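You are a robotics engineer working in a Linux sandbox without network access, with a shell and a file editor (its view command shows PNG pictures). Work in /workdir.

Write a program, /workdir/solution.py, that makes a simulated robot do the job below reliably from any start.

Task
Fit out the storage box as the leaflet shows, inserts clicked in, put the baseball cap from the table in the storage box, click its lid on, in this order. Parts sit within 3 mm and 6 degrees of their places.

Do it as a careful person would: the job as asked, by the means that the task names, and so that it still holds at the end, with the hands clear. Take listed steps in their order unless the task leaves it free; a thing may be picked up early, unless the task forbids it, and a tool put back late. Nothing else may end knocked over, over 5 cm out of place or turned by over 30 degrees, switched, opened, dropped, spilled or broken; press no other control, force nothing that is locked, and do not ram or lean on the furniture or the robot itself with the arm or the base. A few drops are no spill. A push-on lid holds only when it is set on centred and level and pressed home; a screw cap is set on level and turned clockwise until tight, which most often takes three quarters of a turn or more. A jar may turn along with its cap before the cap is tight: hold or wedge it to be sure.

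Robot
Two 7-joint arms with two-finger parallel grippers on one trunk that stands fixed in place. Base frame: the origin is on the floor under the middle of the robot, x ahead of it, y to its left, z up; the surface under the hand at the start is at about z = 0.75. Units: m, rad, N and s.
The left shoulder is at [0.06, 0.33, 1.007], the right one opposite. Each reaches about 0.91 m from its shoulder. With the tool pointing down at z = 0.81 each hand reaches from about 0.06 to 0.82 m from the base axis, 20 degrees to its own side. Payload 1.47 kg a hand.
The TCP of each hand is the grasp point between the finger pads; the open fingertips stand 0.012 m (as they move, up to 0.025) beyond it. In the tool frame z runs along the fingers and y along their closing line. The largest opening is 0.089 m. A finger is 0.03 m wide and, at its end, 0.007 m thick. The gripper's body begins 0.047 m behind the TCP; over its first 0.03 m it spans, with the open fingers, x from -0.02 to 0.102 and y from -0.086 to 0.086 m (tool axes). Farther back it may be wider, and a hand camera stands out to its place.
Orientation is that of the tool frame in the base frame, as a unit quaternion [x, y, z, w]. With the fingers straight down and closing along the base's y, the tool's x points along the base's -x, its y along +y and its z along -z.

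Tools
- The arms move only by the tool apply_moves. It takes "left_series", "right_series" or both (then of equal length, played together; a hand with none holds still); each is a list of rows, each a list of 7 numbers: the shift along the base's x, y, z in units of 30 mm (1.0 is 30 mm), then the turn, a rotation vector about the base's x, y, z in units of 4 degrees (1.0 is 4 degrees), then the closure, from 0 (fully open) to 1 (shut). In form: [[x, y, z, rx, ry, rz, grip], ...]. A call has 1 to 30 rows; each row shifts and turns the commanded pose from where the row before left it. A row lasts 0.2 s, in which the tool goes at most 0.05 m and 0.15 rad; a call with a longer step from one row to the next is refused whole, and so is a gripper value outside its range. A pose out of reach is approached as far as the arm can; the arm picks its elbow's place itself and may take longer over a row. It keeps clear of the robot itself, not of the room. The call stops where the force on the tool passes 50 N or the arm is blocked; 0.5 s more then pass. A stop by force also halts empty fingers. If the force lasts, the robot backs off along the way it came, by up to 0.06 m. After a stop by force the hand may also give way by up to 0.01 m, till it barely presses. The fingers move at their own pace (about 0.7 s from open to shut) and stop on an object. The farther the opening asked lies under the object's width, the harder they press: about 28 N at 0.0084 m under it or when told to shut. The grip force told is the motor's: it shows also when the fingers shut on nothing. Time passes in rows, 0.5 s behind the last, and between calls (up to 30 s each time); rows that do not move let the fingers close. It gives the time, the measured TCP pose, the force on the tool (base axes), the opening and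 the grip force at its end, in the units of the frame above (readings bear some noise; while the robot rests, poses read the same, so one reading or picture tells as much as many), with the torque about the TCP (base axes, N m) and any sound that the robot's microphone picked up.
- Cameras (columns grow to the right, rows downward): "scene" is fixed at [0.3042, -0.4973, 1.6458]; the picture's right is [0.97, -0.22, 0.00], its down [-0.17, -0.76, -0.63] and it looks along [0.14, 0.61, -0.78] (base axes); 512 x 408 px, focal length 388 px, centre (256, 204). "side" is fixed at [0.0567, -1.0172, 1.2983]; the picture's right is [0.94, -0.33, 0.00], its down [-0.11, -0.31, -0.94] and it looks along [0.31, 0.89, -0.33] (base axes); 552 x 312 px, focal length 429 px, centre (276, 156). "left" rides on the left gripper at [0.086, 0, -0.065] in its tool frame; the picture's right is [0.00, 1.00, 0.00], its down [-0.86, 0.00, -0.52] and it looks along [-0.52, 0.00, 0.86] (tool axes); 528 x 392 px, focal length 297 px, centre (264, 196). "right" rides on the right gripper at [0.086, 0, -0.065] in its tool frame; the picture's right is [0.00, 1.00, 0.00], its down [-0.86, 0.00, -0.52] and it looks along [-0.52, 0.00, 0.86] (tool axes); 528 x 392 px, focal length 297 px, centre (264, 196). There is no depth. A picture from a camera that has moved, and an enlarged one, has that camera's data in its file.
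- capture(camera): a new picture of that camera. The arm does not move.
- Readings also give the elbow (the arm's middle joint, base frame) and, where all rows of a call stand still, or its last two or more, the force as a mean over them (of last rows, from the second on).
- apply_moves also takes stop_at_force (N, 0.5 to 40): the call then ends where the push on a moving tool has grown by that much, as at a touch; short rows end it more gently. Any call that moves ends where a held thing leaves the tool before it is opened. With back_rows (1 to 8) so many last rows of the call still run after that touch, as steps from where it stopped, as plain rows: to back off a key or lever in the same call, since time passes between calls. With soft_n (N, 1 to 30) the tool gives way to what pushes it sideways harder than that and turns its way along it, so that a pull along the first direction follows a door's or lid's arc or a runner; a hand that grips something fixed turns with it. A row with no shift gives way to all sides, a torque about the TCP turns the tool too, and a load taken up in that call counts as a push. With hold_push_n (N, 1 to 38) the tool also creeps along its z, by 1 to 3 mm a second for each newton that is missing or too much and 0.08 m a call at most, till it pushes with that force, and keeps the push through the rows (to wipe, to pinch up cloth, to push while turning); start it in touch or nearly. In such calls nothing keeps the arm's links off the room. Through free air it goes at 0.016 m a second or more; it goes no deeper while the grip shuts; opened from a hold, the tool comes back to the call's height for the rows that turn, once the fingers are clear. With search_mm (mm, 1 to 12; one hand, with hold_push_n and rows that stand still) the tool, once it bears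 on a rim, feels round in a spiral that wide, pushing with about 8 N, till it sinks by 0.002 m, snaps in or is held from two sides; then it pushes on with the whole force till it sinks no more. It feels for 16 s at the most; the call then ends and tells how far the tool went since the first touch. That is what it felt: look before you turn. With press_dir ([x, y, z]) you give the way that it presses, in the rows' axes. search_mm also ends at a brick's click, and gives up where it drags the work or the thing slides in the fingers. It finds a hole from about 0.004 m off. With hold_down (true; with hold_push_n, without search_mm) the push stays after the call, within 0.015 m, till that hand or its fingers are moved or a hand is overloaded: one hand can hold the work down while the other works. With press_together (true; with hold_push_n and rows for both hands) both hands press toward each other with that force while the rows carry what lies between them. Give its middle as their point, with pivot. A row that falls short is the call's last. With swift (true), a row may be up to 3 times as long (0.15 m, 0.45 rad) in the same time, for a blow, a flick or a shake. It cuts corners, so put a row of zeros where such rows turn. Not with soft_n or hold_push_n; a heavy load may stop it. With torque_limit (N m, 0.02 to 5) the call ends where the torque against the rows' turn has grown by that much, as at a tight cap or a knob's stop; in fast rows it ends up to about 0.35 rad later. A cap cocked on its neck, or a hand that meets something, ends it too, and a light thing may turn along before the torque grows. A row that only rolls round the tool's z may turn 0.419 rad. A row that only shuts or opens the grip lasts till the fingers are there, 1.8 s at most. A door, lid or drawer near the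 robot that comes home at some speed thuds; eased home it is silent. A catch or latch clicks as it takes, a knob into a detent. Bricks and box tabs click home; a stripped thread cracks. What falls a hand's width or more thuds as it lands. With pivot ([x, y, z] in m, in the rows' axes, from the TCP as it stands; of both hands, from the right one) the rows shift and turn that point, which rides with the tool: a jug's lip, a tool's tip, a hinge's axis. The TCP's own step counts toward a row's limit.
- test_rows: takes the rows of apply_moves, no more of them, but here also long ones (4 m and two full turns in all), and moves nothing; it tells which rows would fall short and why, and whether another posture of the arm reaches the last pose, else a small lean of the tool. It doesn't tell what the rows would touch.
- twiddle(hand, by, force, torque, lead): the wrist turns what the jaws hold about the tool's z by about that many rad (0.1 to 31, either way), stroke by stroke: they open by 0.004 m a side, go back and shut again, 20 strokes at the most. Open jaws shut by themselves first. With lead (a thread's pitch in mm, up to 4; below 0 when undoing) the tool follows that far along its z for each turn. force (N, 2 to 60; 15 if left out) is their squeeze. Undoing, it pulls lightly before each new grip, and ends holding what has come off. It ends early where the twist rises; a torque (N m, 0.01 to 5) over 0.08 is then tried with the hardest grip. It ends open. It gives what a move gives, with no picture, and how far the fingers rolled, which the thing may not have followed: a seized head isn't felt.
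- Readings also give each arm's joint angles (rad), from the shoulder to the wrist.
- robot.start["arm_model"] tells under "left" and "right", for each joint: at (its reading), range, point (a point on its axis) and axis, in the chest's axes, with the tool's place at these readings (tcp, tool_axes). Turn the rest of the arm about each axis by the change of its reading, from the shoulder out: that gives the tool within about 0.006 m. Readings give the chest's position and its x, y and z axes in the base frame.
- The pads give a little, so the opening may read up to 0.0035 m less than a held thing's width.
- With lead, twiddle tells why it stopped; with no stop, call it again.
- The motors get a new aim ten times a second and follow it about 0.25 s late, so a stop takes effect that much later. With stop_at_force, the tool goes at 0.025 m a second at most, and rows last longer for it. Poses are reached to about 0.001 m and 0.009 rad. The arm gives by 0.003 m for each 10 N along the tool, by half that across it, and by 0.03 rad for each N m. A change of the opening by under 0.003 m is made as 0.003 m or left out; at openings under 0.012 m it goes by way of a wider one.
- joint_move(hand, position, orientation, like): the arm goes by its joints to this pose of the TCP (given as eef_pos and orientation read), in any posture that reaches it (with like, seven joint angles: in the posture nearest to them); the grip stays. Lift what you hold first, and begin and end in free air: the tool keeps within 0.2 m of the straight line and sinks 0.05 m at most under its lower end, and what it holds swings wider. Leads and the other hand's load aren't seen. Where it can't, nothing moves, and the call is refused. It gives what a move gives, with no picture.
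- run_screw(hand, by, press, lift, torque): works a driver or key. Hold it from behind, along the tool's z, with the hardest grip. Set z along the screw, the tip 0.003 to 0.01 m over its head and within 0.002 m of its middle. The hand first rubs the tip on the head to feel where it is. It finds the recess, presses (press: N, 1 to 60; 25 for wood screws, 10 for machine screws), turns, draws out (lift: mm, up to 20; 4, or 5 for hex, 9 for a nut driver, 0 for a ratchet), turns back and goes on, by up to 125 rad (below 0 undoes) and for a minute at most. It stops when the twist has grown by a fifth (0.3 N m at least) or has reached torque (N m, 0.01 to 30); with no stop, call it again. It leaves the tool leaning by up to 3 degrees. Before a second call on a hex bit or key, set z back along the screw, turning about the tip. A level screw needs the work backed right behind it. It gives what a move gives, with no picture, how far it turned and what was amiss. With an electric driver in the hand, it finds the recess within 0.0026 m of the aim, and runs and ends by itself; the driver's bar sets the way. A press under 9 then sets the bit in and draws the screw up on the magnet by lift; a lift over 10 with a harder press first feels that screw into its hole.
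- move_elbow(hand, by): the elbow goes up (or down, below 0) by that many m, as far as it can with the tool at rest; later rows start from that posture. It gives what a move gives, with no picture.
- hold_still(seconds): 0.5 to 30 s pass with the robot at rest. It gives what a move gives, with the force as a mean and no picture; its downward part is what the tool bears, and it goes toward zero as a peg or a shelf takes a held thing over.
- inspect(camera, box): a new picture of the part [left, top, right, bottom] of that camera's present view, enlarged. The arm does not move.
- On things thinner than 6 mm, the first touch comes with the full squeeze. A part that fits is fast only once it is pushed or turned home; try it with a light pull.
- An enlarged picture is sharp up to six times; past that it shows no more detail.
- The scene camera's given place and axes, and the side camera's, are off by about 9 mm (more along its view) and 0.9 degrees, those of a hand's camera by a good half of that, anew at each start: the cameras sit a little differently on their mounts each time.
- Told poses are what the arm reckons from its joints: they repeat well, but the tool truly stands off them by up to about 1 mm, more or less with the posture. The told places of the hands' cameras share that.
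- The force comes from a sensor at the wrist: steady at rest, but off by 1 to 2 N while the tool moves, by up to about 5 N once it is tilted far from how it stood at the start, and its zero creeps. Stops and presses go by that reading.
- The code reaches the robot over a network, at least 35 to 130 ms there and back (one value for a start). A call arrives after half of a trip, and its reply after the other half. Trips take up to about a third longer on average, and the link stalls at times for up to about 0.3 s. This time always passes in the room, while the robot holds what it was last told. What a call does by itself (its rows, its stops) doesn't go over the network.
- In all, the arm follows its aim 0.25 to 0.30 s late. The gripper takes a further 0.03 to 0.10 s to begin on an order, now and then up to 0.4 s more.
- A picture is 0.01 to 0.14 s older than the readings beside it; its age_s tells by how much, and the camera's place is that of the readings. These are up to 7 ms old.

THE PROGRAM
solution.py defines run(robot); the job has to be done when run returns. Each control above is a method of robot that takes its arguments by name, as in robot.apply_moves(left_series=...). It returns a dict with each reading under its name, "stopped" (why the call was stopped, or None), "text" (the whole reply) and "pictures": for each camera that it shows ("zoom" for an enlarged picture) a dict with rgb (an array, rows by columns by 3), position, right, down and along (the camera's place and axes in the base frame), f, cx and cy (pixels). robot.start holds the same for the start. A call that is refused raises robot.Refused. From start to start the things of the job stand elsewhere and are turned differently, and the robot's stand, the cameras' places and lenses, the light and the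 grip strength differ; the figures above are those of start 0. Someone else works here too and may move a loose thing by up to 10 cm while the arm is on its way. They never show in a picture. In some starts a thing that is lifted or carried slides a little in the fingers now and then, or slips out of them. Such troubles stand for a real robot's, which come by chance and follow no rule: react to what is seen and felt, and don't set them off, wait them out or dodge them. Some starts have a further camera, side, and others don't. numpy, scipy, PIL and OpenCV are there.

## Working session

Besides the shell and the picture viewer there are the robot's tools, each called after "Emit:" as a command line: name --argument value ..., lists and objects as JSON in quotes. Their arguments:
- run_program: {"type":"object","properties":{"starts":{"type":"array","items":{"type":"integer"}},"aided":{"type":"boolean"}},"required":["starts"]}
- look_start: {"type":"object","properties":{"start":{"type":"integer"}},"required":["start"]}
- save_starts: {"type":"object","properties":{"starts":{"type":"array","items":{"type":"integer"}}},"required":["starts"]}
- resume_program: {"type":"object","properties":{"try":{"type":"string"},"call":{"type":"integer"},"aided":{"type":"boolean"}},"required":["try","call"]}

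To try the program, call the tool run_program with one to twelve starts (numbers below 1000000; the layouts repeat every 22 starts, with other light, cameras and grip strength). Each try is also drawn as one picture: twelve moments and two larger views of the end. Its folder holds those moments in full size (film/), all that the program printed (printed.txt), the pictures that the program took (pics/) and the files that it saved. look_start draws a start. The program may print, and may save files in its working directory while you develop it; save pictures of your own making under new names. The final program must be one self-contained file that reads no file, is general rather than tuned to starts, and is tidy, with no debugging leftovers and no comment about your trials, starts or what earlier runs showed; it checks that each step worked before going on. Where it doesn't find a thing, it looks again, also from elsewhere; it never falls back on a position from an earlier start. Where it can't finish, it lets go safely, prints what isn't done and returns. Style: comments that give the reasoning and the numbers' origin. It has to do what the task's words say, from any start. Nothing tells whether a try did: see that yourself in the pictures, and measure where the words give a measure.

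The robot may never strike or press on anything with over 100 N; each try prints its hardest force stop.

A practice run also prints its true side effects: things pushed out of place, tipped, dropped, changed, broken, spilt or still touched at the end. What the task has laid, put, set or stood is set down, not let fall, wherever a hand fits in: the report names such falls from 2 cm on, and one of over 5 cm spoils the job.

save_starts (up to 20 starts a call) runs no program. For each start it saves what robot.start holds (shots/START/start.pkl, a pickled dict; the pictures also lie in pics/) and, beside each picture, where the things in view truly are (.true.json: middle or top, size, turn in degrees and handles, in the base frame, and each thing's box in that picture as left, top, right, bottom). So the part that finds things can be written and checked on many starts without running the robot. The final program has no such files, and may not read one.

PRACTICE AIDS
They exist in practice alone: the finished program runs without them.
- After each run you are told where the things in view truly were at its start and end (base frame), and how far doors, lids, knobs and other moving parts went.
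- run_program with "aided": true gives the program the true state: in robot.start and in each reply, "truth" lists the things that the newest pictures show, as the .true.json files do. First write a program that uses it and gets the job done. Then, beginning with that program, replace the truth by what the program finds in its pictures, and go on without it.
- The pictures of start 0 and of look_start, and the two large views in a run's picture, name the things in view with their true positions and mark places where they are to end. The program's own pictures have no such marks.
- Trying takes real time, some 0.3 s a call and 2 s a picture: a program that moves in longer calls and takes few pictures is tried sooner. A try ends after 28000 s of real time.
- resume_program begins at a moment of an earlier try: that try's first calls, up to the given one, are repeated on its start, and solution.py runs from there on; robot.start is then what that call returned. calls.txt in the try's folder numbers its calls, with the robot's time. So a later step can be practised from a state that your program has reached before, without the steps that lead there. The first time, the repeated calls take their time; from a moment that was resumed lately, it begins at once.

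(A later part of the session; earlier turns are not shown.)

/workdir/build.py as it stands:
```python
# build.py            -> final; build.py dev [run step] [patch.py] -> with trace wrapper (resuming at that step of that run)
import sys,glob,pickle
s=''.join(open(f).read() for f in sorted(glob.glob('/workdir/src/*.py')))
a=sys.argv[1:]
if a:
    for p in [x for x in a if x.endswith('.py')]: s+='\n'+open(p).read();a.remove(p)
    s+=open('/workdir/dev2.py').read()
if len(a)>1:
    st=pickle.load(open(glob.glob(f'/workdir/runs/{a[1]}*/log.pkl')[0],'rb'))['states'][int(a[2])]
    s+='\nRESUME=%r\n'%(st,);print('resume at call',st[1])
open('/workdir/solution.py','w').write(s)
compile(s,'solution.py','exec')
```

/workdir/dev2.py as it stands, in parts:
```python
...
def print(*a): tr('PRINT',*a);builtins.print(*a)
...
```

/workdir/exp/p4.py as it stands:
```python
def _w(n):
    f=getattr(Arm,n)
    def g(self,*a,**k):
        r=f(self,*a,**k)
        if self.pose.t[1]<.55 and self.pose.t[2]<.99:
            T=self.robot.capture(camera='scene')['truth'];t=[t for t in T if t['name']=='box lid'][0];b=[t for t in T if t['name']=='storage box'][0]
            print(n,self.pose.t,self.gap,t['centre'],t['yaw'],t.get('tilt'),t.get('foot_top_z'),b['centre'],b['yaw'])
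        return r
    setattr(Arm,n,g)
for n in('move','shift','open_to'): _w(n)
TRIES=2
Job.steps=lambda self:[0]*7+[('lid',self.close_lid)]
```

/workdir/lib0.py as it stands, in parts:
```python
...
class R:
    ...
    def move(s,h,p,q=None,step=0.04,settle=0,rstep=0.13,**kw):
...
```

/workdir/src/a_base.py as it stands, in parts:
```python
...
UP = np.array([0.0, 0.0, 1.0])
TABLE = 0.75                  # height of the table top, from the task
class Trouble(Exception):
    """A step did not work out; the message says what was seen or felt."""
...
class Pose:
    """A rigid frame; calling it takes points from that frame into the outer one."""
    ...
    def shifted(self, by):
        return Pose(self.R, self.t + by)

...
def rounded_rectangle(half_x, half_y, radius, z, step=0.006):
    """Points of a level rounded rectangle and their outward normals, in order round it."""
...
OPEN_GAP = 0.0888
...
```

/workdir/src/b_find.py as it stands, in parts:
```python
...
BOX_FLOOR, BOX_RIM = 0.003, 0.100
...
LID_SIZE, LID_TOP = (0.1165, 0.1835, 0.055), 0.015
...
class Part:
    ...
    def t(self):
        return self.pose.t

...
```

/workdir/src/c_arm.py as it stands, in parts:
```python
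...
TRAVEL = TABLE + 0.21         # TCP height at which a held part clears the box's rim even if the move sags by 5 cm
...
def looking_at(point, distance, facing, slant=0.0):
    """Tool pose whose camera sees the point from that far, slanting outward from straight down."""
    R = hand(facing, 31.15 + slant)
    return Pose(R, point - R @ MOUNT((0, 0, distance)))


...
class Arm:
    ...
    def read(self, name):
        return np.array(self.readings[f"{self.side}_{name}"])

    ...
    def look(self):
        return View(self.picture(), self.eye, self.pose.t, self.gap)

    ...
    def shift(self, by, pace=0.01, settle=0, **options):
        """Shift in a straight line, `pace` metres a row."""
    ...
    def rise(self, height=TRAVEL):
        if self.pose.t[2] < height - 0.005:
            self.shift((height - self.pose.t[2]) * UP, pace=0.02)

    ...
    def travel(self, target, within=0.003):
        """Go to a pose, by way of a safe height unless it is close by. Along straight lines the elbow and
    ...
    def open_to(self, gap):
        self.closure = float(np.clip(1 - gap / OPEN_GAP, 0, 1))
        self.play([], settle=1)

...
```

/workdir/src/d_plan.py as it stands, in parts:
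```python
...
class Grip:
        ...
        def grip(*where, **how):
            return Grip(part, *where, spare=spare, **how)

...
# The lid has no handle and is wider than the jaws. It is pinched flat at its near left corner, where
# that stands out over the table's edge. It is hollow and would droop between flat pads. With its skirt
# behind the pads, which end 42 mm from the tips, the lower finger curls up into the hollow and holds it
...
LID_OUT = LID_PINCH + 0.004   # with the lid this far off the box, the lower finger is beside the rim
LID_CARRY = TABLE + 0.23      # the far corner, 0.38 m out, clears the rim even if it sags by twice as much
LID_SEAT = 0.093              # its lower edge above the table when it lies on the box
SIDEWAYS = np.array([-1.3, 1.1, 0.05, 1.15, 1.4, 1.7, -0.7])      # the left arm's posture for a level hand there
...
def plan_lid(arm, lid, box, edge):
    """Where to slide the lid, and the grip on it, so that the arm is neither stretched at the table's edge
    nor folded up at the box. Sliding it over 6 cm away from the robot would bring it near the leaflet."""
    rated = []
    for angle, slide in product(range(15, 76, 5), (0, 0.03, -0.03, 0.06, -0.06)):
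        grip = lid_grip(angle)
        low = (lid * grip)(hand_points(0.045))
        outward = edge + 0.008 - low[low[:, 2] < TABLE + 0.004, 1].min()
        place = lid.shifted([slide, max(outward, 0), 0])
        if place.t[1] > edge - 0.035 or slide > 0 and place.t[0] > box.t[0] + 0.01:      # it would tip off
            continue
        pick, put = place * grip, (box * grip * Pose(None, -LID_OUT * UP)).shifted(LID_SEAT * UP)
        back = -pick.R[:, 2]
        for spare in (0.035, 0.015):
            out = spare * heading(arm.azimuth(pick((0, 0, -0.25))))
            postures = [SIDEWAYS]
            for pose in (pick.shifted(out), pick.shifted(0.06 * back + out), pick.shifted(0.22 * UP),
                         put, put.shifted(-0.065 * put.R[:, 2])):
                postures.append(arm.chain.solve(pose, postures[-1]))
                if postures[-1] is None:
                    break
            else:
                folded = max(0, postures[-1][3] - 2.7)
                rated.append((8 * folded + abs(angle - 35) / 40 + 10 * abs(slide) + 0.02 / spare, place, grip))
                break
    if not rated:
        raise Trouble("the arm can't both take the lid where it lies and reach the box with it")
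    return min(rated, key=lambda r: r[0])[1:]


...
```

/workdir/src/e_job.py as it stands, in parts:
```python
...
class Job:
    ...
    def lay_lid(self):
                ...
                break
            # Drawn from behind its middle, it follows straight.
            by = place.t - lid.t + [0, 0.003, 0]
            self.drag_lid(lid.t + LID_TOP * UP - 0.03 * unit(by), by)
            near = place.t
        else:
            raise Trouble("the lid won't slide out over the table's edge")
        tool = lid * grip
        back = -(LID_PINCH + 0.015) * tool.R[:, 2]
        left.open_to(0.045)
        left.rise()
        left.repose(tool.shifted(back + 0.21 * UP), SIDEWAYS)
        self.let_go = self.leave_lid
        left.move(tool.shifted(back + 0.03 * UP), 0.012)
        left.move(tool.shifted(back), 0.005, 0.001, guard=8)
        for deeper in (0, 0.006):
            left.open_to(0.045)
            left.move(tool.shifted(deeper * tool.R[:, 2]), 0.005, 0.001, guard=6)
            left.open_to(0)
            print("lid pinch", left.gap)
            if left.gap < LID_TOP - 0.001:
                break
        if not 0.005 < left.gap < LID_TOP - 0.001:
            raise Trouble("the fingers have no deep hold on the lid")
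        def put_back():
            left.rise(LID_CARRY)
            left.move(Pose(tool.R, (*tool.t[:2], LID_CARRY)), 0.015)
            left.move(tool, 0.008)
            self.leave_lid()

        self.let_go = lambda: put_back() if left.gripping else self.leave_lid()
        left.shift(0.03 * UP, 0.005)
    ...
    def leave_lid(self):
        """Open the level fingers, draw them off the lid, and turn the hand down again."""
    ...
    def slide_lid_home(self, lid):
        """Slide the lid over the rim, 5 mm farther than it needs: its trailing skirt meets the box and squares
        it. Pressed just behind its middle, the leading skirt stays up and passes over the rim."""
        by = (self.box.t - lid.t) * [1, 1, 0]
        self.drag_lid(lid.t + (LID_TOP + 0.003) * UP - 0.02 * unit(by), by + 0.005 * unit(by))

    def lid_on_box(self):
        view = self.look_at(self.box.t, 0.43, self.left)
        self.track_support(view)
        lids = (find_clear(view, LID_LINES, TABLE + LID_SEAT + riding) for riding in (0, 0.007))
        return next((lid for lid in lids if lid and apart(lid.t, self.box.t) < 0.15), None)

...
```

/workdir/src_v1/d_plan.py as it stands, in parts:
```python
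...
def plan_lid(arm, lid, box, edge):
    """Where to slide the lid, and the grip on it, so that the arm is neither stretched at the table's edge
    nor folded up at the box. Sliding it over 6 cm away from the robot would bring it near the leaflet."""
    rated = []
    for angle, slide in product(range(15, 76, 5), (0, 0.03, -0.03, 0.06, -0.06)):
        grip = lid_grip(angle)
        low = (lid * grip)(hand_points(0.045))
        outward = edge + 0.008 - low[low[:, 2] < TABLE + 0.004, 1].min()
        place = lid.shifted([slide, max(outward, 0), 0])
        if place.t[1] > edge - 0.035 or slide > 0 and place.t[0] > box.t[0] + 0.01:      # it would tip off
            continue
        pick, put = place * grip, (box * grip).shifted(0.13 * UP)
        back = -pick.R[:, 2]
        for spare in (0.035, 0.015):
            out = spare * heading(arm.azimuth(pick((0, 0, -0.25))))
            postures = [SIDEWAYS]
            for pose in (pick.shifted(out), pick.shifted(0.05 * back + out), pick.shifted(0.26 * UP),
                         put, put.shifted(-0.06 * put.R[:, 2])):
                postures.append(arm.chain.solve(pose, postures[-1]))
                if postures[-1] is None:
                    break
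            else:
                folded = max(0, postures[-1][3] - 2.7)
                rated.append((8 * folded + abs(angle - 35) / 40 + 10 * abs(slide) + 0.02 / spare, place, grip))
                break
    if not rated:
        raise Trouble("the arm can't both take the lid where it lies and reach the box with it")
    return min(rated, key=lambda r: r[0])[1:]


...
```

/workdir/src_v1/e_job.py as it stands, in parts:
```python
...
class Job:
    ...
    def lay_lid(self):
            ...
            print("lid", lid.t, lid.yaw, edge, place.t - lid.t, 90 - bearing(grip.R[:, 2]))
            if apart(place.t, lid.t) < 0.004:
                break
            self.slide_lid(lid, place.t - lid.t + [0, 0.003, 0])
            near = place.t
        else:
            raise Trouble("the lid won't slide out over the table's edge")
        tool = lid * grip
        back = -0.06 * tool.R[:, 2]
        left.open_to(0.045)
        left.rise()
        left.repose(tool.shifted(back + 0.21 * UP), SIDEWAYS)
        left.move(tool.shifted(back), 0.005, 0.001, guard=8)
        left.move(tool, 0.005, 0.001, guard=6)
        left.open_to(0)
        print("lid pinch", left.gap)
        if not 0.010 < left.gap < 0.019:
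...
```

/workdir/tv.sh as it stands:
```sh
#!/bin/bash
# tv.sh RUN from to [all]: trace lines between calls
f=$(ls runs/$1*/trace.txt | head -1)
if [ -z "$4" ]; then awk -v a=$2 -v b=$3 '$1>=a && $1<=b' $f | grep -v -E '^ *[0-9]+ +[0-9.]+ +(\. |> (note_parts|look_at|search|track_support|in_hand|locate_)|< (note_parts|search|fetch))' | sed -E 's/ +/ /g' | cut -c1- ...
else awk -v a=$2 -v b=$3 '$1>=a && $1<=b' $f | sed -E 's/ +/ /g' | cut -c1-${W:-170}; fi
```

Emit:
resume_program --try "028_start9" --call 304 --aided true

```text
start 9: the program ran to its end; ended at 609 s after 110 calls; force stops 0; side effects: none; picture: runs/034_start9/film.png
truly, at the start (base frame, m): storage box middle [0.457, 0.298, 0.8], turned -90.0 degrees; crown support middle [0.4, 0.08, 0.779], turned 91.0 degrees; brim rest middle [0.294, -0.309, 0.768], turned -45.0 degrees; cedar ring middle [0.272, -0.2, 0.766], turned -92.0 degrees; drying capsule middle [0.408, -0.244, 0.768], turned 54.0 degrees; cedar ring middle [0.407, -0.331, 0.763], turned -1.0 degrees; drying capsule middle [0.349, -0.191, 0.768], turned 66.0 degrees; baseball cap middle [0.66, 0.045, 0.766], its own corners [[0.522, 0.125, 0.766], [0.525, -0.022, 0.757], [0.74, -0.03, 0.768], [0.734, 0.101, 0.756]], 73% lying open; storage box top [0.457, 0.298, 0.753], turned -90.0 degrees; box lid middle [0.405, 0.613, 0.758], turned -92.0 degrees; cap storage board middle [0.346, -0.077, 0.754], turned -92.0 degrees
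truly, at the end (base frame, m): storage box middle [0.538, 0.25, 0.8], turned -91.0 degrees; crown support middle [0.541, 0.246, 0.774], turned -91.0 degrees; brim rest middle [0.444, 0.247, 0.765], turned -91.0 degrees; drying capsule middle [0.407, -0.25, 0.768], turned 53.0 degrees; cedar ring middle [0.406, -0.337, 0.763], turned -2.0 degrees; drying capsule middle [0.349, -0.196, 0.768], turned 66.0 degrees; baseball cap middle [0.561, 0.25, 0.78], its own corners [[0.413, 0.296, 0.77], [0.458, 0.159, 0.758], [0.665, 0.211, 0.795], [0.597, 0.285, 0.756]], 58% lying open; box lid middle [0.511, 0.443, 0.81], turned -84.0 degrees; cap brush middle [0.509, -0.628, 0.766], turned -62.0 degrees; lint roller roll middle [0.522, -0.807, 0.776], turned to 0.0 degrees (shut 0.0, open 360.0); lint roller middle [0.515, -0.858, 0.776], turned 82.0 degrees; sponge middle [0.69, -0.685, 0.766]
truly, parts that move: lint roller roll turns from 0 (shut) to 360 (open) degrees: 0 at the start, 0 to 0 on the way, 0 at the end
lid [0.4045 0.6116 0.75  ] -92.16171238934777 0.6966707964336234 [0.    0.033 0.   ] 35.0
lid [0.4056 0.6456 0.75  ] -92.33201419182865 0.6987316480912421 [0.     0.0006 0.    ] 35.0
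lid pinch 0.0112
move [0.2534 0.4147 0.9801] 0.008 [0.405, 0.344, 0.947] -89.0 10 [0.903, 0.991] [0.451, 0.307, 0.8] -90.0
move [0.2534 0.4134 0.9107] 0.008 [0.404, 0.342, 0.877] -89.0 10 [0.833, 0.922] [0.451, 0.307, 0.8] -90.0
shift [0.2537 0.4146 0.8614] 0.0096 [0.406, 0.344, 0.858] -88.0 0 [0.85, 0.866] [0.451, 0.307, 0.8] -90.0
open_to [0.2538 0.4145 0.8602] 0.0451 [0.406, 0.345, 0.855] -88.0 5 [0.831, 0.879] [0.451, 0.307, 0.8] -90.0
shift [0.2537 0.4145 0.8573] 0.0451 [0.406, 0.345, 0.855] -88.0 5 [0.831, 0.879] [0.451, 0.307, 0.8] -90.0
shift [0.1996 0.4517 0.8575] 0.0451 [0.358, 0.379, 0.853] -88.0 4 [0.831, 0.876] [0.451, 0.307, 0.8] -90.0
move [0.3956 0.348  0.9139] 0.0605 [0.463, 0.478, 0.81] -83.0 26 [0.75, 0.87] [0.492, 0.282, 0.8] -90.0
move [0.3958 0.3481 0.8983] 0.0605 [0.463, 0.478, 0.81] -83.0 26 [0.75, 0.87] [0.492, 0.282, 0.8] -90.0
shift [0.3961 0.3484 0.8852] 0.0605 [0.463, 0.478, 0.81] -83.0 26 [0.75, 0.87] [0.492, 0.282, 0.8] -90.0
shift [0.3961 0.3482 0.8847] 0.0605 [0.463, 0.478, 0.81] -83.0 26 [0.75, 0.87] [0.492, 0.282, 0.8] -90.0
shift [0.3961 0.3483 0.8847] 0.0605 [0.463, 0.478, 0.81] -83.0 26 [0.75, 0.87] [0.492, 0.282, 0.8] -90.0
shift [0.3962 0.3481 0.8842] 0.0608 [0.463, 0.478, 0.81] -83.0 26 [0.75, 0.87] [0.492, 0.282, 0.8] -90.0
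shift [0.445  0.315  0.8841] 0.0611 [0.513, 0.444, 0.81] -84.0 26 [0.749, 0.87] [0.538, 0.25, 0.8] -91.0
shift [0.4449 0.3136 0.9214] 0.0605 [0.511, 0.443, 0.81] -84.0 26 [0.75, 0.87] [0.538, 0.25, 0.8] -91.0
open_to [0.445  0.3135 0.9215] 0.0888 [0.511, 0.443, 0.81] -84.0 26 [0.75, 0.87] [0.538, 0.25, 0.8] -91.0
lid: the lid is not seen on the box
lid: the lid is nowhere to be seen
Not done: lid
```

```bash
cd /workdir && python3 - <<'EOF'
def sub(f,a,b):
    s=open(f).read(); assert s.count(a)==1,(f,a,s.count(a)); open(f,'w').write(s.replace(a,b))
e='src/e_job.py'
sub(e,'''        self.leave_lid()
        self.slide_lid_home(laid)
''','''        # Let go, the corner sinks till the lid's top lies on the rim, 12 mm under its seat.
        left.open_to(0.055)
        left.move((laid * grip).shifted(-0.008 * UP), 0.004, guard=6)
        self.leave_lid()
        left.look()
        self.slide_lid_home(laid)
''')
sub(e,'''        left.open_to(0.045)
        left.shift(-0.003 * UP)
''','''        left.open_to(max(0.045, left.gap))
''')
EOF
python3 build.py dev 028 7 exp/p4.py
```

```text
resume at call 304
```

Emit:
resume_program --try "028_start9" --call 304 --aided true

```text
start 9: the program ran to its end; ended at 609 s after 112 calls; force stops 0; side effects: none; picture: runs/035_start9/film.png
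truly, at the start (base frame, m): storage box middle [0.457, 0.298, 0.8], turned -90.0 degrees; crown support middle [0.4, 0.08, 0.779], turned 91.0 degrees; brim rest middle [0.294, -0.309, 0.768], turned -45.0 degrees; cedar ring middle [0.272, -0.2, 0.766], turned -92.0 degrees; drying capsule middle [0.408, -0.244, 0.768], turned 54.0 degrees; cedar ring middle [0.407, -0.331, 0.763], turned -1.0 degrees; drying capsule middle [0.349, -0.191, 0.768], turned 66.0 degrees; baseball cap middle [0.66, 0.045, 0.766], its own corners [[0.522, 0.125, 0.766], [0.525, -0.022, 0.757], [0.74, -0.03, 0.768], [0.734, 0.101, 0.756]], 73% lying open; storage box top [0.457, 0.298, 0.753], turned -90.0 degrees; box lid middle [0.405, 0.613, 0.758], turned -92.0 degrees; cap storage board middle [0.346, -0.077, 0.754], turned -92.0 degrees
truly, at the end (base frame, m): storage box middle [0.464, 0.298, 0.8], turned -90.0 degrees; crown support middle [0.464, 0.299, 0.774], turned -90.0 degrees; brim rest middle [0.366, 0.298, 0.765], turned -90.0 degrees; drying capsule middle [0.408, -0.244, 0.768], turned 54.0 degrees; cedar ring middle [0.407, -0.331, 0.763], turned -1.0 degrees; drying capsule middle [0.349, -0.191, 0.768], turned 66.0 degrees; baseball cap middle [0.476, 0.302, 0.784], its own corners [[0.327, 0.34, 0.77], [0.379, 0.206, 0.755], [0.583, 0.262, 0.786], [0.518, 0.338, 0.756]], 58% lying open; box lid middle [0.448, 0.317, 0.856], turned -86.0 degrees; cap brush middle [0.509, -0.628, 0.766], turned -62.0 degrees; lint roller roll middle [0.522, -0.807, 0.776], turned to 0.0 degrees (shut 0.0, open 360.0); lint roller middle [0.515, -0.858, 0.776], turned 82.0 degrees; sponge middle [0.69, -0.685, 0.766]
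truly, parts that move: lint roller roll turns from 0 (shut) to 360 (open) degrees: 0 at the start, 0 to 0 on the way, 0 at the end
lid [0.4045 0.6118 0.75  ] -92.0944081232031 0.6975768780018556 [0.     0.0338 0.    ] 35.0
lid [0.4056 0.6458 0.75  ] -92.22058432376843 0.6972102775955658 [0. 0. 0.] 35.0
lid pinch 0.0115
move [0.2529 0.4144 0.9806] 0.008 [0.401, 0.341, 0.948] -90.0 9 [0.905, 0.991] [0.451, 0.307, 0.8] -90.0
move [0.2542 0.4138 0.9102] 0.008 [0.403, 0.341, 0.878] -90.0 9 [0.836, 0.921] [0.451, 0.307, 0.8] -90.0
shift [0.2529 0.414  0.859 ] 0.0096 [0.404, 0.341, 0.857] -89.0 1 [0.847, 0.868] [0.451, 0.307, 0.8] -90.0
open_to [0.2529 0.4139 0.859 ] 0.0547 [0.403, 0.341, 0.855] -89.0 5 [0.831, 0.88] [0.451, 0.307, 0.8] -90.0
move [0.2537 0.4141 0.8419] 0.0547 [0.403, 0.341, 0.855] -89.0 5 [0.831, 0.88] [0.451, 0.307, 0.8] -90.0
open_to [0.2537 0.4141 0.842 ] 0.0547 [0.403, 0.341, 0.855] -89.0 5 [0.831, 0.88] [0.451, 0.307, 0.8] -90.0
shift [0.1995 0.4527 0.842 ] 0.0547 [0.403, 0.341, 0.855] -89.0 5 [0.831, 0.88] [0.451, 0.307, 0.8] -90.0
move [0.3954 0.3488 0.9135] 0.06 [0.403, 0.341, 0.855] -89.0 5 [0.831, 0.88] [0.451, 0.307, 0.8] -90.0
move [0.3951 0.3485 0.8986] 0.06 [0.403, 0.341, 0.855] -89.0 5 [0.831, 0.88] [0.451, 0.307, 0.8] -90.0
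shift [0.3961 0.3486 0.888 ] 0.06 [0.403, 0.341, 0.855] -89.0 5 [0.831, 0.88] [0.451, 0.307, 0.8] -90.0
shift [0.3963 0.3486 0.8876] 0.06 [0.403, 0.341, 0.855] -89.0 5 [0.831, 0.88] [0.451, 0.307, 0.8] -90.0
shift [0.3963 0.3487 0.8878] 0.06 [0.403, 0.341, 0.855] -89.0 5 [0.831, 0.88] [0.451, 0.307, 0.8] -90.0
shift [0.3962 0.3483 0.8875] 0.0605 [0.403, 0.341, 0.855] -89.0 5 [0.831, 0.88] [0.451, 0.307, 0.8] -90.0
shift [0.4446 0.3141 0.8864] 0.0605 [0.448, 0.317, 0.856] -86.0 4 [0.835, 0.877] [0.464, 0.298, 0.8] -90.0
shift [0.4452 0.3138 0.9248] 0.06 [0.448, 0.317, 0.856] -86.0 4 [0.835, 0.877] [0.464, 0.298, 0.8] -90.0
open_to [0.4443 0.3133 0.9247] 0.0888 [0.448, 0.317, 0.856] -86.0 4 [0.835, 0.877] [0.464, 0.298, 0.8] -90.0
lid: the lid is not seen on the box
lid: the lid is nowhere to be seen
Not done: lid
```

```bash
cd /workdir
python3 - <<'EOF'
def sub(f,a,b):
    s=open(f).read(); assert s.count(a)==1,(f,a,s.count(a)); open(f,'w').write(s.replace(a,b))
e='src/e_job.py'
s=open(e).read()
a=s.index('        for deeper in (0, 0.006):')
b=s.index('    def lid_on_box')
s=s[:a]+'''        # A gap under the lid's thickness means that the skirt has got behind the pad.
        for shallower in (0, 0.004):
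            left.open_to(0.045)
            left.move(tool.shifted(-shallower * tool.R[:, 2]), 0.005, 0.001, guard=6)
            left.open_to(0)
            print("lid pinch", left.gap)
            if left.gap > LID_TOP - 0.0012:
                break
        else:
            raise Trouble("the fingers have no good hold on the lid")

        def put_back():
            if left.gripping:
                left.rise(LID_CARRY)
                left.move(Pose(tool.R, (*tool.t[:2], LID_CARRY)), 0.015)
                left.move(tool, 0.008)
            self.leave_lid()

        self.let_go = put_back
        left.shift((LID_CARRY - left.pose.t[2]) * UP, 0.01)
        print("lid lifted", left.gap)
        # Its far corner is set on the rim first, 6 mm too far so that the skirt is outside, and the lid is
        # then lowered about that corner till the lower finger is just above the rim.
        seat = (self.box * grip).shifted(LID_SEAT * UP)
        span = ((rounded_rectangle(*LID_SIZE, 0)[0] - grip.t) @ grip.R[:, 2]).max()
        arc = [seat.shifted(span * np.sin(angle) * UP + (0.006 + span * (1 - np.cos(angle))) * seat.R[:, 2])
               for angle in np.linspace(np.radians(LID_SAG), np.arcsin(0.036 / span), 24)]
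        left.move(Pose(seat.R, (*arc[0].t[:2], LID_CARRY)), 0.015, 0.001)
        for pose in arc[::6] + arc[-1:]:
            left.move(pose, 0.005, 0.001, guard=6)
        self.let_go = None
        left.open_to(0.022)
        # Sinking as it goes, the lower finger lets the skirt slide down its pad.
        left.shift(-0.044 * seat.R[:, 2] - 0.008 * UP, 0.003)
        self.leave_lid()

    def leave_lid(self):
        """Draw the level fingers off the lid, and turn the hand down again."""
        left = self.left
        left.open_to(max(0.022, left.gap) if left.pose.t[2] > TABLE + BOX_RIM else 0.045)
        left.shift(-0.05 * left.pose.R[:, 2], 0.005)
        left.rise(TRAVEL + 0.07)
        left.travel(looking_at(self.box.t, 0.43, 0))
        left.open_to(OPEN_GAP)

'''+s[b:]
s=s.replace("back = -(LID_PINCH + 0.015) * tool.R[:, 2]","back = -0.06 * tool.R[:, 2]")
open(e,'w').write(s)
d='src/d_plan.py'
s=open(d).read()
a=s.index("# that stands out over the table's edge. It is hollow")
b=s.index("LID_SEAT = ")
s=s[:a]+'''# that stands out over the table's edge. It is hollow, so it sags in the fingers till its underside lies on
# the lower one's tip: 13 mm of hollow over 40 mm of finger are 19 degrees, and it may creep a little farther.
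# Any deeper, its skirt would hook behind the pad and be drawn off the box again.
LID_PINCH, LID_SAG, LID_GAP = 0.040, 25, 0.012
LID_CARRY = TABLE + 0.30      # its far corner hangs up to 0.17 m under the hand and has to clear the rim
'''+s[b:]
s=s.replace("pick, put = place * grip, (box * grip * Pose(None, -LID_OUT * UP)).shifted(LID_SEAT * UP)","pick, put = place * grip, (box * grip).shifted(0.13 * UP)")
s=s.replace("put.shifted(-0.065 * put.R","put.shifted(-0.08 * put.R").replace("pick.shifted(0.22 * UP)","pick.shifted((LID_CARRY - TABLE) * UP)")
open(d,'w').write(s)
sub(e,"for angle in np.linspace(np.radians(LID_SAG), np.arcsin(0.036 / span), 24)]","for angle in np.linspace(np.radians(LID_SAG), np.arcsin(0.036 / span), 6)]")
sub(e,"for pose in arc[::6] + arc[-1:]:","for pose in arc:")
sub(e,"left.shift(-0.05 * left.pose.R[:, 2], 0.005)","left.shift(-(0.03 if left.pose.t[2] > TABLE + BOX_RIM else 0.06) * left.pose.R[:, 2], 0.005)")
EOF
sed -i 's/self.pose.t\[2\]<.99/self.pose.t[2]<1.06/' exp/p4.py; python3 build.py dev 028 7 exp/p4.py
```

```text
resume at call 304
```

Emit:
resume_program --try "028_start9" --call 304 --aided true

```text
start 9: the program ran to its end; ended at 615 s after 115 calls; force stops 0; side effects: none; picture: runs/036_start9/film.png
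truly, at the start (base frame, m): storage box middle [0.457, 0.298, 0.8], turned -90.0 degrees; crown support middle [0.4, 0.08, 0.779], turned 91.0 degrees; brim rest middle [0.294, -0.309, 0.768], turned -45.0 degrees; cedar ring middle [0.272, -0.2, 0.766], turned -92.0 degrees; drying capsule middle [0.408, -0.244, 0.768], turned 54.0 degrees; cedar ring middle [0.407, -0.331, 0.763], turned -1.0 degrees; drying capsule middle [0.349, -0.191, 0.768], turned 66.0 degrees; baseball cap middle [0.66, 0.045, 0.766], its own corners [[0.522, 0.125, 0.766], [0.525, -0.022, 0.757], [0.74, -0.03, 0.768], [0.734, 0.101, 0.756]], 73% lying open; storage box top [0.457, 0.298, 0.753], turned -90.0 degrees; box lid middle [0.405, 0.613, 0.758], turned -92.0 degrees; cap storage board middle [0.346, -0.077, 0.754], turned -92.0 degrees
truly, at the end (base frame, m): storage box middle [0.451, 0.307, 0.8], turned -90.0 degrees; crown support middle [0.452, 0.307, 0.774], turned -90.0 degrees; brim rest middle [0.354, 0.307, 0.765], turned -90.0 degrees; drying capsule middle [0.408, -0.244, 0.768], turned 54.0 degrees; cedar ring middle [0.407, -0.331, 0.763], turned -1.0 degrees; drying capsule middle [0.349, -0.191, 0.768], turned 66.0 degrees; baseball cap middle [0.465, 0.31, 0.784], its own corners [[0.316, 0.348, 0.77], [0.366, 0.215, 0.755], [0.571, 0.27, 0.786], [0.507, 0.346, 0.756]], 58% lying open; storage box top [0.451, 0.307, 0.753], turned -90.0 degrees; box lid middle [0.365, 0.661, 0.755], turned -83.0 degrees; cap brush middle [0.509, -0.628, 0.766], turned -62.0 degrees; lint roller roll middle [0.522, -0.807, 0.776], turned to 0.0 degrees (shut 0.0, open 360.0); lint roller middle [0.515, -0.858, 0.776], turned 82.0 degrees; sponge middle [0.69, -0.685,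 0.766]
truly, parts that move: lint roller roll turns from 0 (shut) to 360 (open) degrees: 0 at the start, 0 to 0 on the way, 0 at the end
lid [0.4044 0.6117 0.75  ] -92.14784960217622 0.6982239383498134 [0.    0.026 0.   ] 40.0
lid [0.4053 0.6381 0.75  ] -92.21517569696931 0.6968503245509607 [0. 0. 0.] 40.0
lid pinch 0.0147
lid lifted 0.0112
lid: what the left hand held has slipped out
move [0.3232 0.5434 1.0089] 0.0888 [0.364, 0.544, 0.758] -83.0 0 [0.75, 0.765] [0.451, 0.307, 0.8] -90.0
lid [0.3628 0.5437 0.75  ] -83.25745780985261 0.6967136793129783 [0.     0.1163 0.    ] 40.0
open_to [0.3232 0.5435 1.0089] 0.0595 [0.364, 0.544, 0.758] -83.0 0 [0.75, 0.765] [0.451, 0.307, 0.8] -90.0
move [0.3679 0.517  0.8185] 0.0595 [0.364, 0.544, 0.758] -83.0 0 [0.75, 0.765] [0.451, 0.307, 0.8] -90.0
move [0.3683 0.517  0.8028] 0.0595 [0.364, 0.544, 0.758] -83.0 0 [0.75, 0.765] [0.451, 0.307, 0.8] -90.0
shift [0.3684 0.5175 0.7899] 0.0595 [0.364, 0.545, 0.758] -83.0 0 [0.75, 0.765] [0.451, 0.307, 0.8] -90.0
shift [0.3685 0.5176 0.7896] 0.06 [0.364, 0.545, 0.758] -83.0 0 [0.75, 0.765] [0.451, 0.307, 0.8] -90.0
shift [0.3685 0.5176 0.7899] 0.0595 [0.364, 0.545, 0.758] -83.0 0 [0.75, 0.765] [0.451, 0.307, 0.8] -90.0
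shift [0.3685 0.5178 0.7896] 0.06 [0.364, 0.545, 0.758] -83.0 0 [0.75, 0.765] [0.451, 0.307, 0.8] -90.0
move [ 0.5787 -0.2507  1.049 ] 0.0888 [0.365, 0.661, 0.755] -83.0 6 [0.732, 0.778] [0.451, 0.307, 0.8] -90.0
move [ 0.3115 -0.4338  1.0486] 0.0888 [0.365, 0.661, 0.755] -83.0 6 [0.732, 0.778] [0.451, 0.307, 0.8] -90.0
lid: the lid is nowhere to be seen
open_to [ 0.3123 -0.4334  1.0485] 0.0888 [0.365, 0.661, 0.755] -83.0 6 [0.732, 0.778] [0.451, 0.307, 0.8] -90.0
open_to [ 0.3122 -0.4334  1.0486] 0.0888 [0.365, 0.661, 0.755] -83.0 6 [0.732, 0.778] [0.451, 0.307, 0.8] -90.0
Not done: lid
```

```bash
cd /workdir && W=200 ./tv.sh 036 329 372 all | grep -v -E "PIC|track_support|look_at"; for r in 025_start1 025_start2 025_start5 025_start9 024 026 027 028 032; do echo == $r; grep -E "> (pick|put_cap|lay_lid)|left the tool" runs/$r*/trace.txt | sed -E 's/ +/ /g' | cut -c1-110; done
```

```text
 329 476.3 . l joint 0 [0.2055 0.7711 0.9675] F [-2.5 1.7 3.1] g 0.0448 0.1 
 330 480.3 . l apply 17 [0.2054 0.771 0.7879] F [-2.7 1.9 3.4] g 0.0448 0.1 
 331 482.5 . l apply 8 [0.2051 0.7718 0.7581] F [-2.6 1.8 3.2] g 0.0448 0.0 
 332 483.3 . l apply 1 [0.2052 0.7717 0.7582] F [-2.6 1.8 3.1] g 0.0448 0.1 
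 333 486.8 . l apply 14 [0.2495 0.7317 0.7561] F [-2.1 1.8 3.2] g 0.0448 0.0 
 334 487.8 . l apply 2 [0.2495 0.7307 0.758 ] F [-2.7 1.7 3.5] g 0.0448 0.1 
 335 488.8 . l apply 2 [0.2497 0.7321 0.757 ] F [-2.5 2.1 3.1] g 0.0448 0.0 
 336 489.8 . l apply 2 [0.2504 0.7315 0.7581] F [-2.6 2. 3.3] g 0.0448 0.0 
 337 491.0 . l apply 1 [0.2505 0.7309 0.7586] F [-3. 2.2 5.1] g 0.0147 27.6 
 337 491.0 PRINT lid pinch 0.0147
 338 497.6 . l apply 30 [0.2495 0.7311 1.0491] F [-2.6 1.9 2.2] g 0.0112 27.5 
 338 497.6 PRINT lid lifted 0.0112
 339 500.1 . l apply 26 [0.2771 0.5951 1.0487] F [-2.6 2.3 3.4] g 0.0 22.0 stopped in row 10 (left hand): the held thing left the tool; the commanded pose is now the measured one 
 339 500.1 PRINT lid: what the left hand held has slipped out
 339 500.1 > recover
 339 500.1 > leave_lid
 340 501.1 . l apply 1 [0.2772 0.595 1.0487] F [-2.2 2.1 3.4] g 0.0221 0.0 
 341 502.9 . l apply 6 [0.2548 0.6149 1.0487] F [-2.2 2. 3.4] g 0.0221 0.2 
 341 502.9 > repose P([0.4108 0.3054 1.0797] yaw 0.0 tilt 148.8)
 342 506.3 . l joint 0 [0.4106 0.3059 1.0797] F [-0.3 0.7 0.4] g 0.0221 0.0 
 343 507.3 . l apply 2 [0.411 0.3049 1.0797] F [-0.4 0.6 0.9] g 0.0221 0.0 
 344 508.7 . l apply 1 [0.411 0.305 1.0797] F [-0.3 0.8 0.8] g 0.0888 0.0 
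 345 509.4 . l apply 1 [0.411 0.305 1.0797] F [-0.4 0.8 0.8] g 0.0888 0.1 
 346 510.2 . l apply 1 [0.411 0.305 1.0797] F [-0.4 0.7 0.8] g 0.0888 0.2 
 346 510.2 > close_lid
 346 510.2 > lid_on_box
 347 511.3 . l apply 2 [0.4108 0.3058 1.0797] F [-0.7 1. 0.6] g 0.0888 0.0 
 348 511.3 > lay_lid
 348 511.3 > search lid . [0.4011 0.6054 0.75 ] 0.3600 left
 348 511.3 > repose P([0.3608 0.6054 1.0097] yaw 0.0 tilt 148.8)
 349 518.6 . l joint 0 [0.3606 0.6062 1.0092] F [-1. 0.8 1. ] g 0.0888 0.0 
 350 519.6 . l apply 2 [0.3613 0.6049 1.0104] F [-0.4 0.7 0.4] g 0.0888 0.1 
 351 519.6 > repose P([0.3225 0.5429 1.0097] yaw 0.0 tilt 148.8)
 352 521.7 . l joint 0 [0.322 0.5427 1.0103] F [-0.9 1. 0.4] g 0.0888 0.2 
 353 522.7 . l apply 2 [0.3232 0.5434 1.0089] F [-0.5 0.7 0.3] g 0.0888 0.0 
 354 522.7 PRINT move [0.3232 0.5434 1.0089] 0.0888 [0.364, 0.544, 0.758] -83.0 0 [0.75, 0.765] [0.451, 0.307, 0.8] -90.0
 355 522.7 < search P([0.3628 0.5437 0.75 ] yaw -83.3 tilt 0.0)
 356 522.7 PRINT lid [0.3628 0.5437 0.75 ] -83.25745780985261 0.6967136793129783 [0. 0.1163 0. ] 40.0
 356 522.7 > drag_lid [0.3628 0.5137 0.765 ] [0. 0.1193 0. ]
 356 522.7 > fingertips_on [0.3628 0.5137 0.765 ] [[ 0.826 0.5184 0.2213]
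 357 526.1 . l apply 1 [0.3232 0.5435 1.0089] F [-0.9 0.4 0.7] g 0.0595 0.1 
 358 526.1 PRINT open_to [0.3232 0.5435 1.0089] 0.0595 [0.364, 0.544, 0.758] -83.0 0 [0.75, 0.765] [0.451, 0.307, 0.8] -90.0
 358 526.1 > repose P([0.3681 0.5169 0.96 ] yaw 31.2 tilt 165.0)
 359 528.2 . l joint 0 [0.3676 0.5172 0.9603] F [-0.2 -0.1 0.1] g 0.0595 0.1 
 360 531.4 . l apply 13 [0.3679 0.517 0.8185] F [-0.7 0. -0.1] g 0.0595 0.1 
 361 531.4 PRINT move [0.3679 0.517 0.8185] 0.0595 [0.364, 0.544, 0.758] -83.0 0 [0.75, 0.765] [0.451, 0.307, 0.8] -90.0
 362 533.1 . l apply 5 [0.3683 0.5171 0.8015] F [-0.5 -0.1 0.4] g 0.0595 0.1 
 363 534.1 . l apply 2 [0.3683 0.517 0.8028] F [-0.4 -0.3 -0.1] g 0.0595 0.1 
 364 534.1 PRINT move [0.3683 0.517 0.8028] 0.0595 [0.364, 0.544, 0.758] -83.0 0 [0.75, 0.765] [0.451, 0.307, 0.8] -90.0
 364 534.1 > touch 0.0200
 365 537.0 . l apply 14 [0.3684 0.5175 0.7899] F [-0.6 0.3 0.4] g 0.0595 0.3 stopped in row 12 (left hand): the force on the tool changed by as much as was asked; the commanded pose now l 
 366 537.0 PRINT shift [0.3684 0.5175 0.7899] 0.0595 [0.364, 0.545, 0.758] -83.0 0 [0.75, 0.765] [0.451, 0.307, 0.8] -90.0
 367 538.2 . l apply 3 [0.3685 0.5176 0.7896] F [-1.4 -0.6 4.3] g 0.06 0.8 
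 368 538.2 PRINT shift [0.3685 0.5176 0.7896] 0.06 [0.364, 0.545, 0.758] -83.0 0 [0.75, 0.765] [0.451, 0.307, 0.8] -90.0
 369 539.1 . l apply 1 [0.3685 0.5176 0.7899] F [-0.5 -0.1 0.9] g 0.0595 0.0 
 370 539.1 PRINT shift [0.3685 0.5176 0.7899] 0.0595 [0.364, 0.545, 0.758] -83.0 0 [0.75, 0.765] [0.451, 0.307, 0.8] -90.0
 370 539.1 < touch True
 370 539.1 < fingertips_on True
 371 539.9 . l apply 1 [0.3685 0.5178 0.7896] F [-1.2 -0.6 4.8] g 0.06 1.1 
 372 539.9 PRINT shift [0.3685 0.5178 0.7896] 0.06 [0.364, 0.545, 0.758] -83.0 0 [0.75, 0.765] [0.451, 0.307, 0.8] -90.0
== 025_start1
 28 35.5 > pick left SupportP([ 0.5351 -0.0704 0.758 ] yaw 110.8 tilt 0.6)0.00 Grip(lean 0 face 90 open 0.020 
 59 85.2 > pick right RestP([ 0.4384 -0.3834 0.7609] yaw -176.2 tilt 7.9)0.94 Grip(lean 0 face 180 open 0.048 
 82 120.5 > pick left RestP([0.4668 0.0016 0.7679] yaw -140.6 tilt 1.6)1.00 Grip(lean 15 face 180 open 0.048 s
 118 169.1 > pick left RingP([ 0.46 -0.2966 0.7646] yaw 1.0 tilt 6.2)0.87 Grip(lean 25 face -15 open 0.053 sea
 158 226.1 > pick left RingP([ 0.4047 -0.3174 0.7647] yaw 1.4 tilt 6.5)0.93 Grip(lean 25 face -60 open 0.053 s
 221 305.8 > pick right CapsuleP([ 0.5433 -0.3308 0.7672] yaw -168.5 tilt 89.6)1.00 Grip(lean -25 face 0 open 
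 233 322.4 . r apply 21 [ 0.5273 -0.2722 0.9595] F [0.2 0.4 0.7] g 0.0105 0.0 stopped in row 4 (right hand): t
 240 329.8 > pick right CapsuleP([ 0.5791 -0.3603 0.7608] yaw -159.9 tilt 89.2)1.00 Grip(lean 0 face 270 open 
 251 346.4 . r joint 0 [ 0.5409 -0.1097 0.9597] F [-3.4 9.3 1.4] g 0.0195 0.0 stopped (right hand): the held t
 258 353.3 > pick right CapsuleP([ 0.545 -0.2079 0.767 ] yaw -176.3 tilt 88.9)1.00 Grip(lean -25 face 180 open
 283 401.5 > pick left CapsuleP([ 0.4634 -0.0004 0.7696] yaw -0.4 tilt 0.4)1.00 Grip(lean 25 face -15 open 0.0
== 025_start2
 25 39.3 > pick left SupportP([0.4126 0.1044 0.7563] yaw 85.2 tilt 0.4)0.00 Grip(lean 0 face 90 open 0.020 sea
 58 93.4 > pick left RestP([ 0.3288 -0.245 0.7608] yaw 14.7 tilt 10.2)0.78 Grip(lean 15 face 0 open 0.048 seat
 96 151.4 > pick left RingP([ 0.4622 -0.0916 0.7661] yaw -0.6 tilt 4.6)0.85 Grip(lean 25 face -45 open 0.053 s
 113 178.6 > pick left RingP([ 0.5077 -0.2372 0.7656] yaw 0.8 tilt 3.3)0.87 Grip(lean 25 face -45 open 0.053 s
 126 198.4 . l apply 6 [ 0.5073 -0.233 0.8187] F [ 0.1 -0.3 -0.3] g 0.0268 0.1 stopped in row 6 (left hand): t
 138 212.6 > pick left RingP([ 0.4434 -0.0009 0.7669] yaw 0.3 tilt 5.0)0.90 Grip(lean 25 face -45 open 0.053 s
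 202 299.6 > pick left RingP([ 0.5058 -0.2422 0.7661] yaw -0.0 tilt 3.4)0.90 Grip(lean 25 face -45 open 0.053 
 247 368.6 > pick left RingP([ 0.5067 -0.2426 0.7663] yaw 1.2 tilt 2.0)0.90 Grip(lean 25 face -45 open 0.053 s
 288 432.9 > pick left RingP([ 0.5059 -0.2422 0.765 ] yaw -2.7 tilt 1.2)0.88 Grip(lean 25 face -45 open 0.053 
 350 515.5 > pick right CapsuleP([ 0.5353 -0.0866 0.7604] yaw -152.4 tilt 89.4)1.00 Grip(lean 0 face 270 open 
 375 555.7 > pick left CapsuleP([0.4781 0.0008 0.767 ] yaw 25.6 tilt 89.7)1.00 Grip(lean -25 face 180 open 0.0
 398 596.5 > pick left CapsuleP([ 0.4752 -0.001 0.7677] yaw -0.1 tilt 1.1)1.00 Grip(lean 25 face -45 open 0.03
 462 677.8 > pick right CapsuleP([ 0.4454 -0.1785 0.7658] yaw -9.2 tilt 89.2)1.00 Grip(lean -25 face 0 open 0.
 487 724.5 > pick left CapsuleP([0.478 0.0048 0.768 ] yaw -0.1 tilt 0.7)1.00 Grip(lean 25 face -45 open 0.036 
 538 797.7 > pick left CapsuleP([0.4769 0.005 0.7668] yaw -0.4 tilt 0.5)1.00 Grip(lean 25 face -45 open 0.036 
 577 855.9 > pick left CapsuleP([0.4762 0.006 0.7675] yaw -0.3 tilt 0.2)1.00 Grip(lean 25 face -45 open 0.036 
== 025_start5
 28 35.5 > pick left SupportP([ 0.5126 -0.1132 0.7568] yaw -127.2 tilt 0.4)0.00 Grip(lean 0 face 90 open 0.020
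 66 88.3 > pick right RestP([ 0.4026 -0.4195 0.7661] yaw 120.7 tilt 5.2)1.00 Grip(lean 0 face 180 open 0.048 s
 91 129.3 > pick left RestP([ 0.4324 -0.0306 0.7664] yaw -141.3 tilt 2.4)1.00 Grip(lean 15 face 180 open 0.048
 127 178.2 > pick left RingP([ 0.4282 -0.3247 0.7651] yaw 0.7 tilt 0.9)0.94 Grip(lean 25 face -45 open 0.053 s
 148 204.7 > pick left RingP([ 0.401 -0.3807 0.7651] yaw 0.3 tilt 0.4)0.97 Grip(lean 25 face -60 open 0.053 se
 189 262.4 > pick left RingP([ 0.3583 -0.3232 0.7655] yaw -1.1 tilt 0.8)1.00 Grip(lean 25 face -60 open 0.053 
 235 322.8 > pick right CapsuleP([ 0.5175 -0.4045 0.7662] yaw 179.1 tilt 89.2)1.00 Grip(lean -25 face 0 open 0
 260 366.6 > pick left CapsuleP([0.4626 0.0002 0.7681] yaw -0.1 tilt 0.9)1.00 Grip(lean 25 face 0 open 0.036 s
 323 440.1 > pick right CapsuleP([ 0.483 -0.3586 0.7637] yaw -93.4 tilt 87.2)1.00 Grip(lean -25 face 0 open 0.
 349 484.2 > pick left CapsuleP([0.463 0.0005 0.7678] yaw 0.1 tilt 0.3)1.00 Grip(lean 25 face 0 open 0.036 sea
 405 562.4 > pick left CapsuleP([0.4634 0.0002 0.7691] yaw 0.0 tilt 0.3)1.00 Grip(lean 25 face 0 open 0.036 se
 449 625.9 > pick left CapsuleP([0.4638 0.0016 0.7683] yaw 0.2 tilt 0.6)1.00 Grip(lean 25 face 0 open 0.036 se
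== 025_start9
 25 35.7 > pick left SupportP([0.3989 0.0787 0.7566] yaw 90.6 tilt 0.6)0.00 Grip(lean 0 face 90 open 0.020 sea
 70 107.9 > pick left SupportP([0.3983 0.0778 0.7565] yaw 91.1 tilt 0.6)0.00 Grip(lean 0 face 90 open 0.020 se
 106 162.1 > pick left RestP([ 0.2905 -0.3083 0.762 ] yaw -46.6 tilt 9.0)1.00 Grip(lean 15 face 0 open 0.048 s
 144 216.5 > pick left RingP([ 0.2703 -0.1999 0.7639] yaw -0.8 tilt 1.6)1.00 Grip(lean 25 face -75 open 0.053 
 200 288.1 > pick right RingP([ 0.4068 -0.3312 0.7633] yaw -1.6 tilt 15.3)0.94 Grip(lean 10 face 90 open 0.053
 225 329.9 > pick left RingP([0.4072 0.0006 0.7662] yaw -0.0 tilt 1.2)0.97 Grip(lean 25 face -45 open 0.053 se
 237 347.8 . l joint 0 [0.5197 0.1867 0.9616] F [0. 4.3 0.8] g 0.0269 0.1 stopped (left hand): the held thing 
== 024
 23 34.4 > pick left SupportP([ 0.535 -0.0701 0.7577] yaw 110.9 tilt 0.5)0.00 Grip(lean 0 face 90 open 0.020 s
 51 84.5 > pick right RestP([ 0.4408 -0.3832 0.765 ] yaw 3.6 tilt 6.0)0.78 Grip(lean 0 face 0 open 0.048 seats
 78 128.2 > pick left RestP([0.4666 0.0015 0.7671] yaw 39.5 tilt 0.6)1.00 Grip(lean 15 face 0 open 0.048 seats
 113 177.8 > pick left RingP([ 0.4608 -0.2973 0.7659] yaw 1.2 tilt 0.6)0.97 Grip(lean 25 face 0 open 0.053 sea
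 149 234.2 > pick right RingP([ 0.4046 -0.3177 0.7645] yaw 1.8 tilt 6.5)0.90 Grip(lean 10 face 0 open 0.053 se
 170 273.0 > pick left RingP([ 0.4643 -0.0006 0.7652] yaw -0.1 tilt 1.1)1.00 Grip(lean 25 face -45 open 0.053 
 229 344.6 > pick right CapsuleP([ 0.5427 -0.3315 0.7668] yaw -179.7 tilt 90.3)1.00 Grip(lean -25 face 0 open 
 252 391.0 > pick left CapsuleP([ 0.4633 -0.0004 0.7682] yaw 0.0 tilt 0.9)1.00 Grip(lean 25 face -15 open 0.03
 313 462.7 > pick right CapsuleP([ 0.5791 -0.3605 0.7606] yaw -167.6 tilt 89.7)1.00 Grip(lean 0 face 270 open 
 350 513.4 > pick right CapsuleP([ 0.58 -0.3602 0.7608] yaw -162.3 tilt 89.1)1.00 Grip(lean 0 face 270 open 0.
 386 562.9 > pick right CapsuleP([ 0.58 -0.3601 0.7609] yaw -164.8 tilt 89.4)1.00 Grip(lean 0 face 270 open 0.
== 026
== 027
== 028
 274 377.9 > put_cap
 306 434.5 > lay_lid
 339 495.8 . l apply 25 [0.2758 0.5868 1.0071] F [-2.5 2.3 3.2] g 0.0 23.0 stopped in row 10 (left hand): the 
 350 510.9 > lay_lid
== 032
 312 442.1 > pick right RingP([ 0.4069 -0.3309 0.7631] yaw -0.4 tilt 14.1)0.87 Grip(lean 25 face 0 open 0.053 
 333 476.1 > pick left RingP([ 0.4076 -0.0023 0.7664] yaw -0.9 tilt 4.1)0.90 Grip(lean 25 face -45 open 0.053 
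 347 498.3 . l apply 12 [0.443 0.2304 0.8975] F [-0.5 1.1 0.7] g 0.0264 0.0 stopped in row 9 (left hand): the 
```

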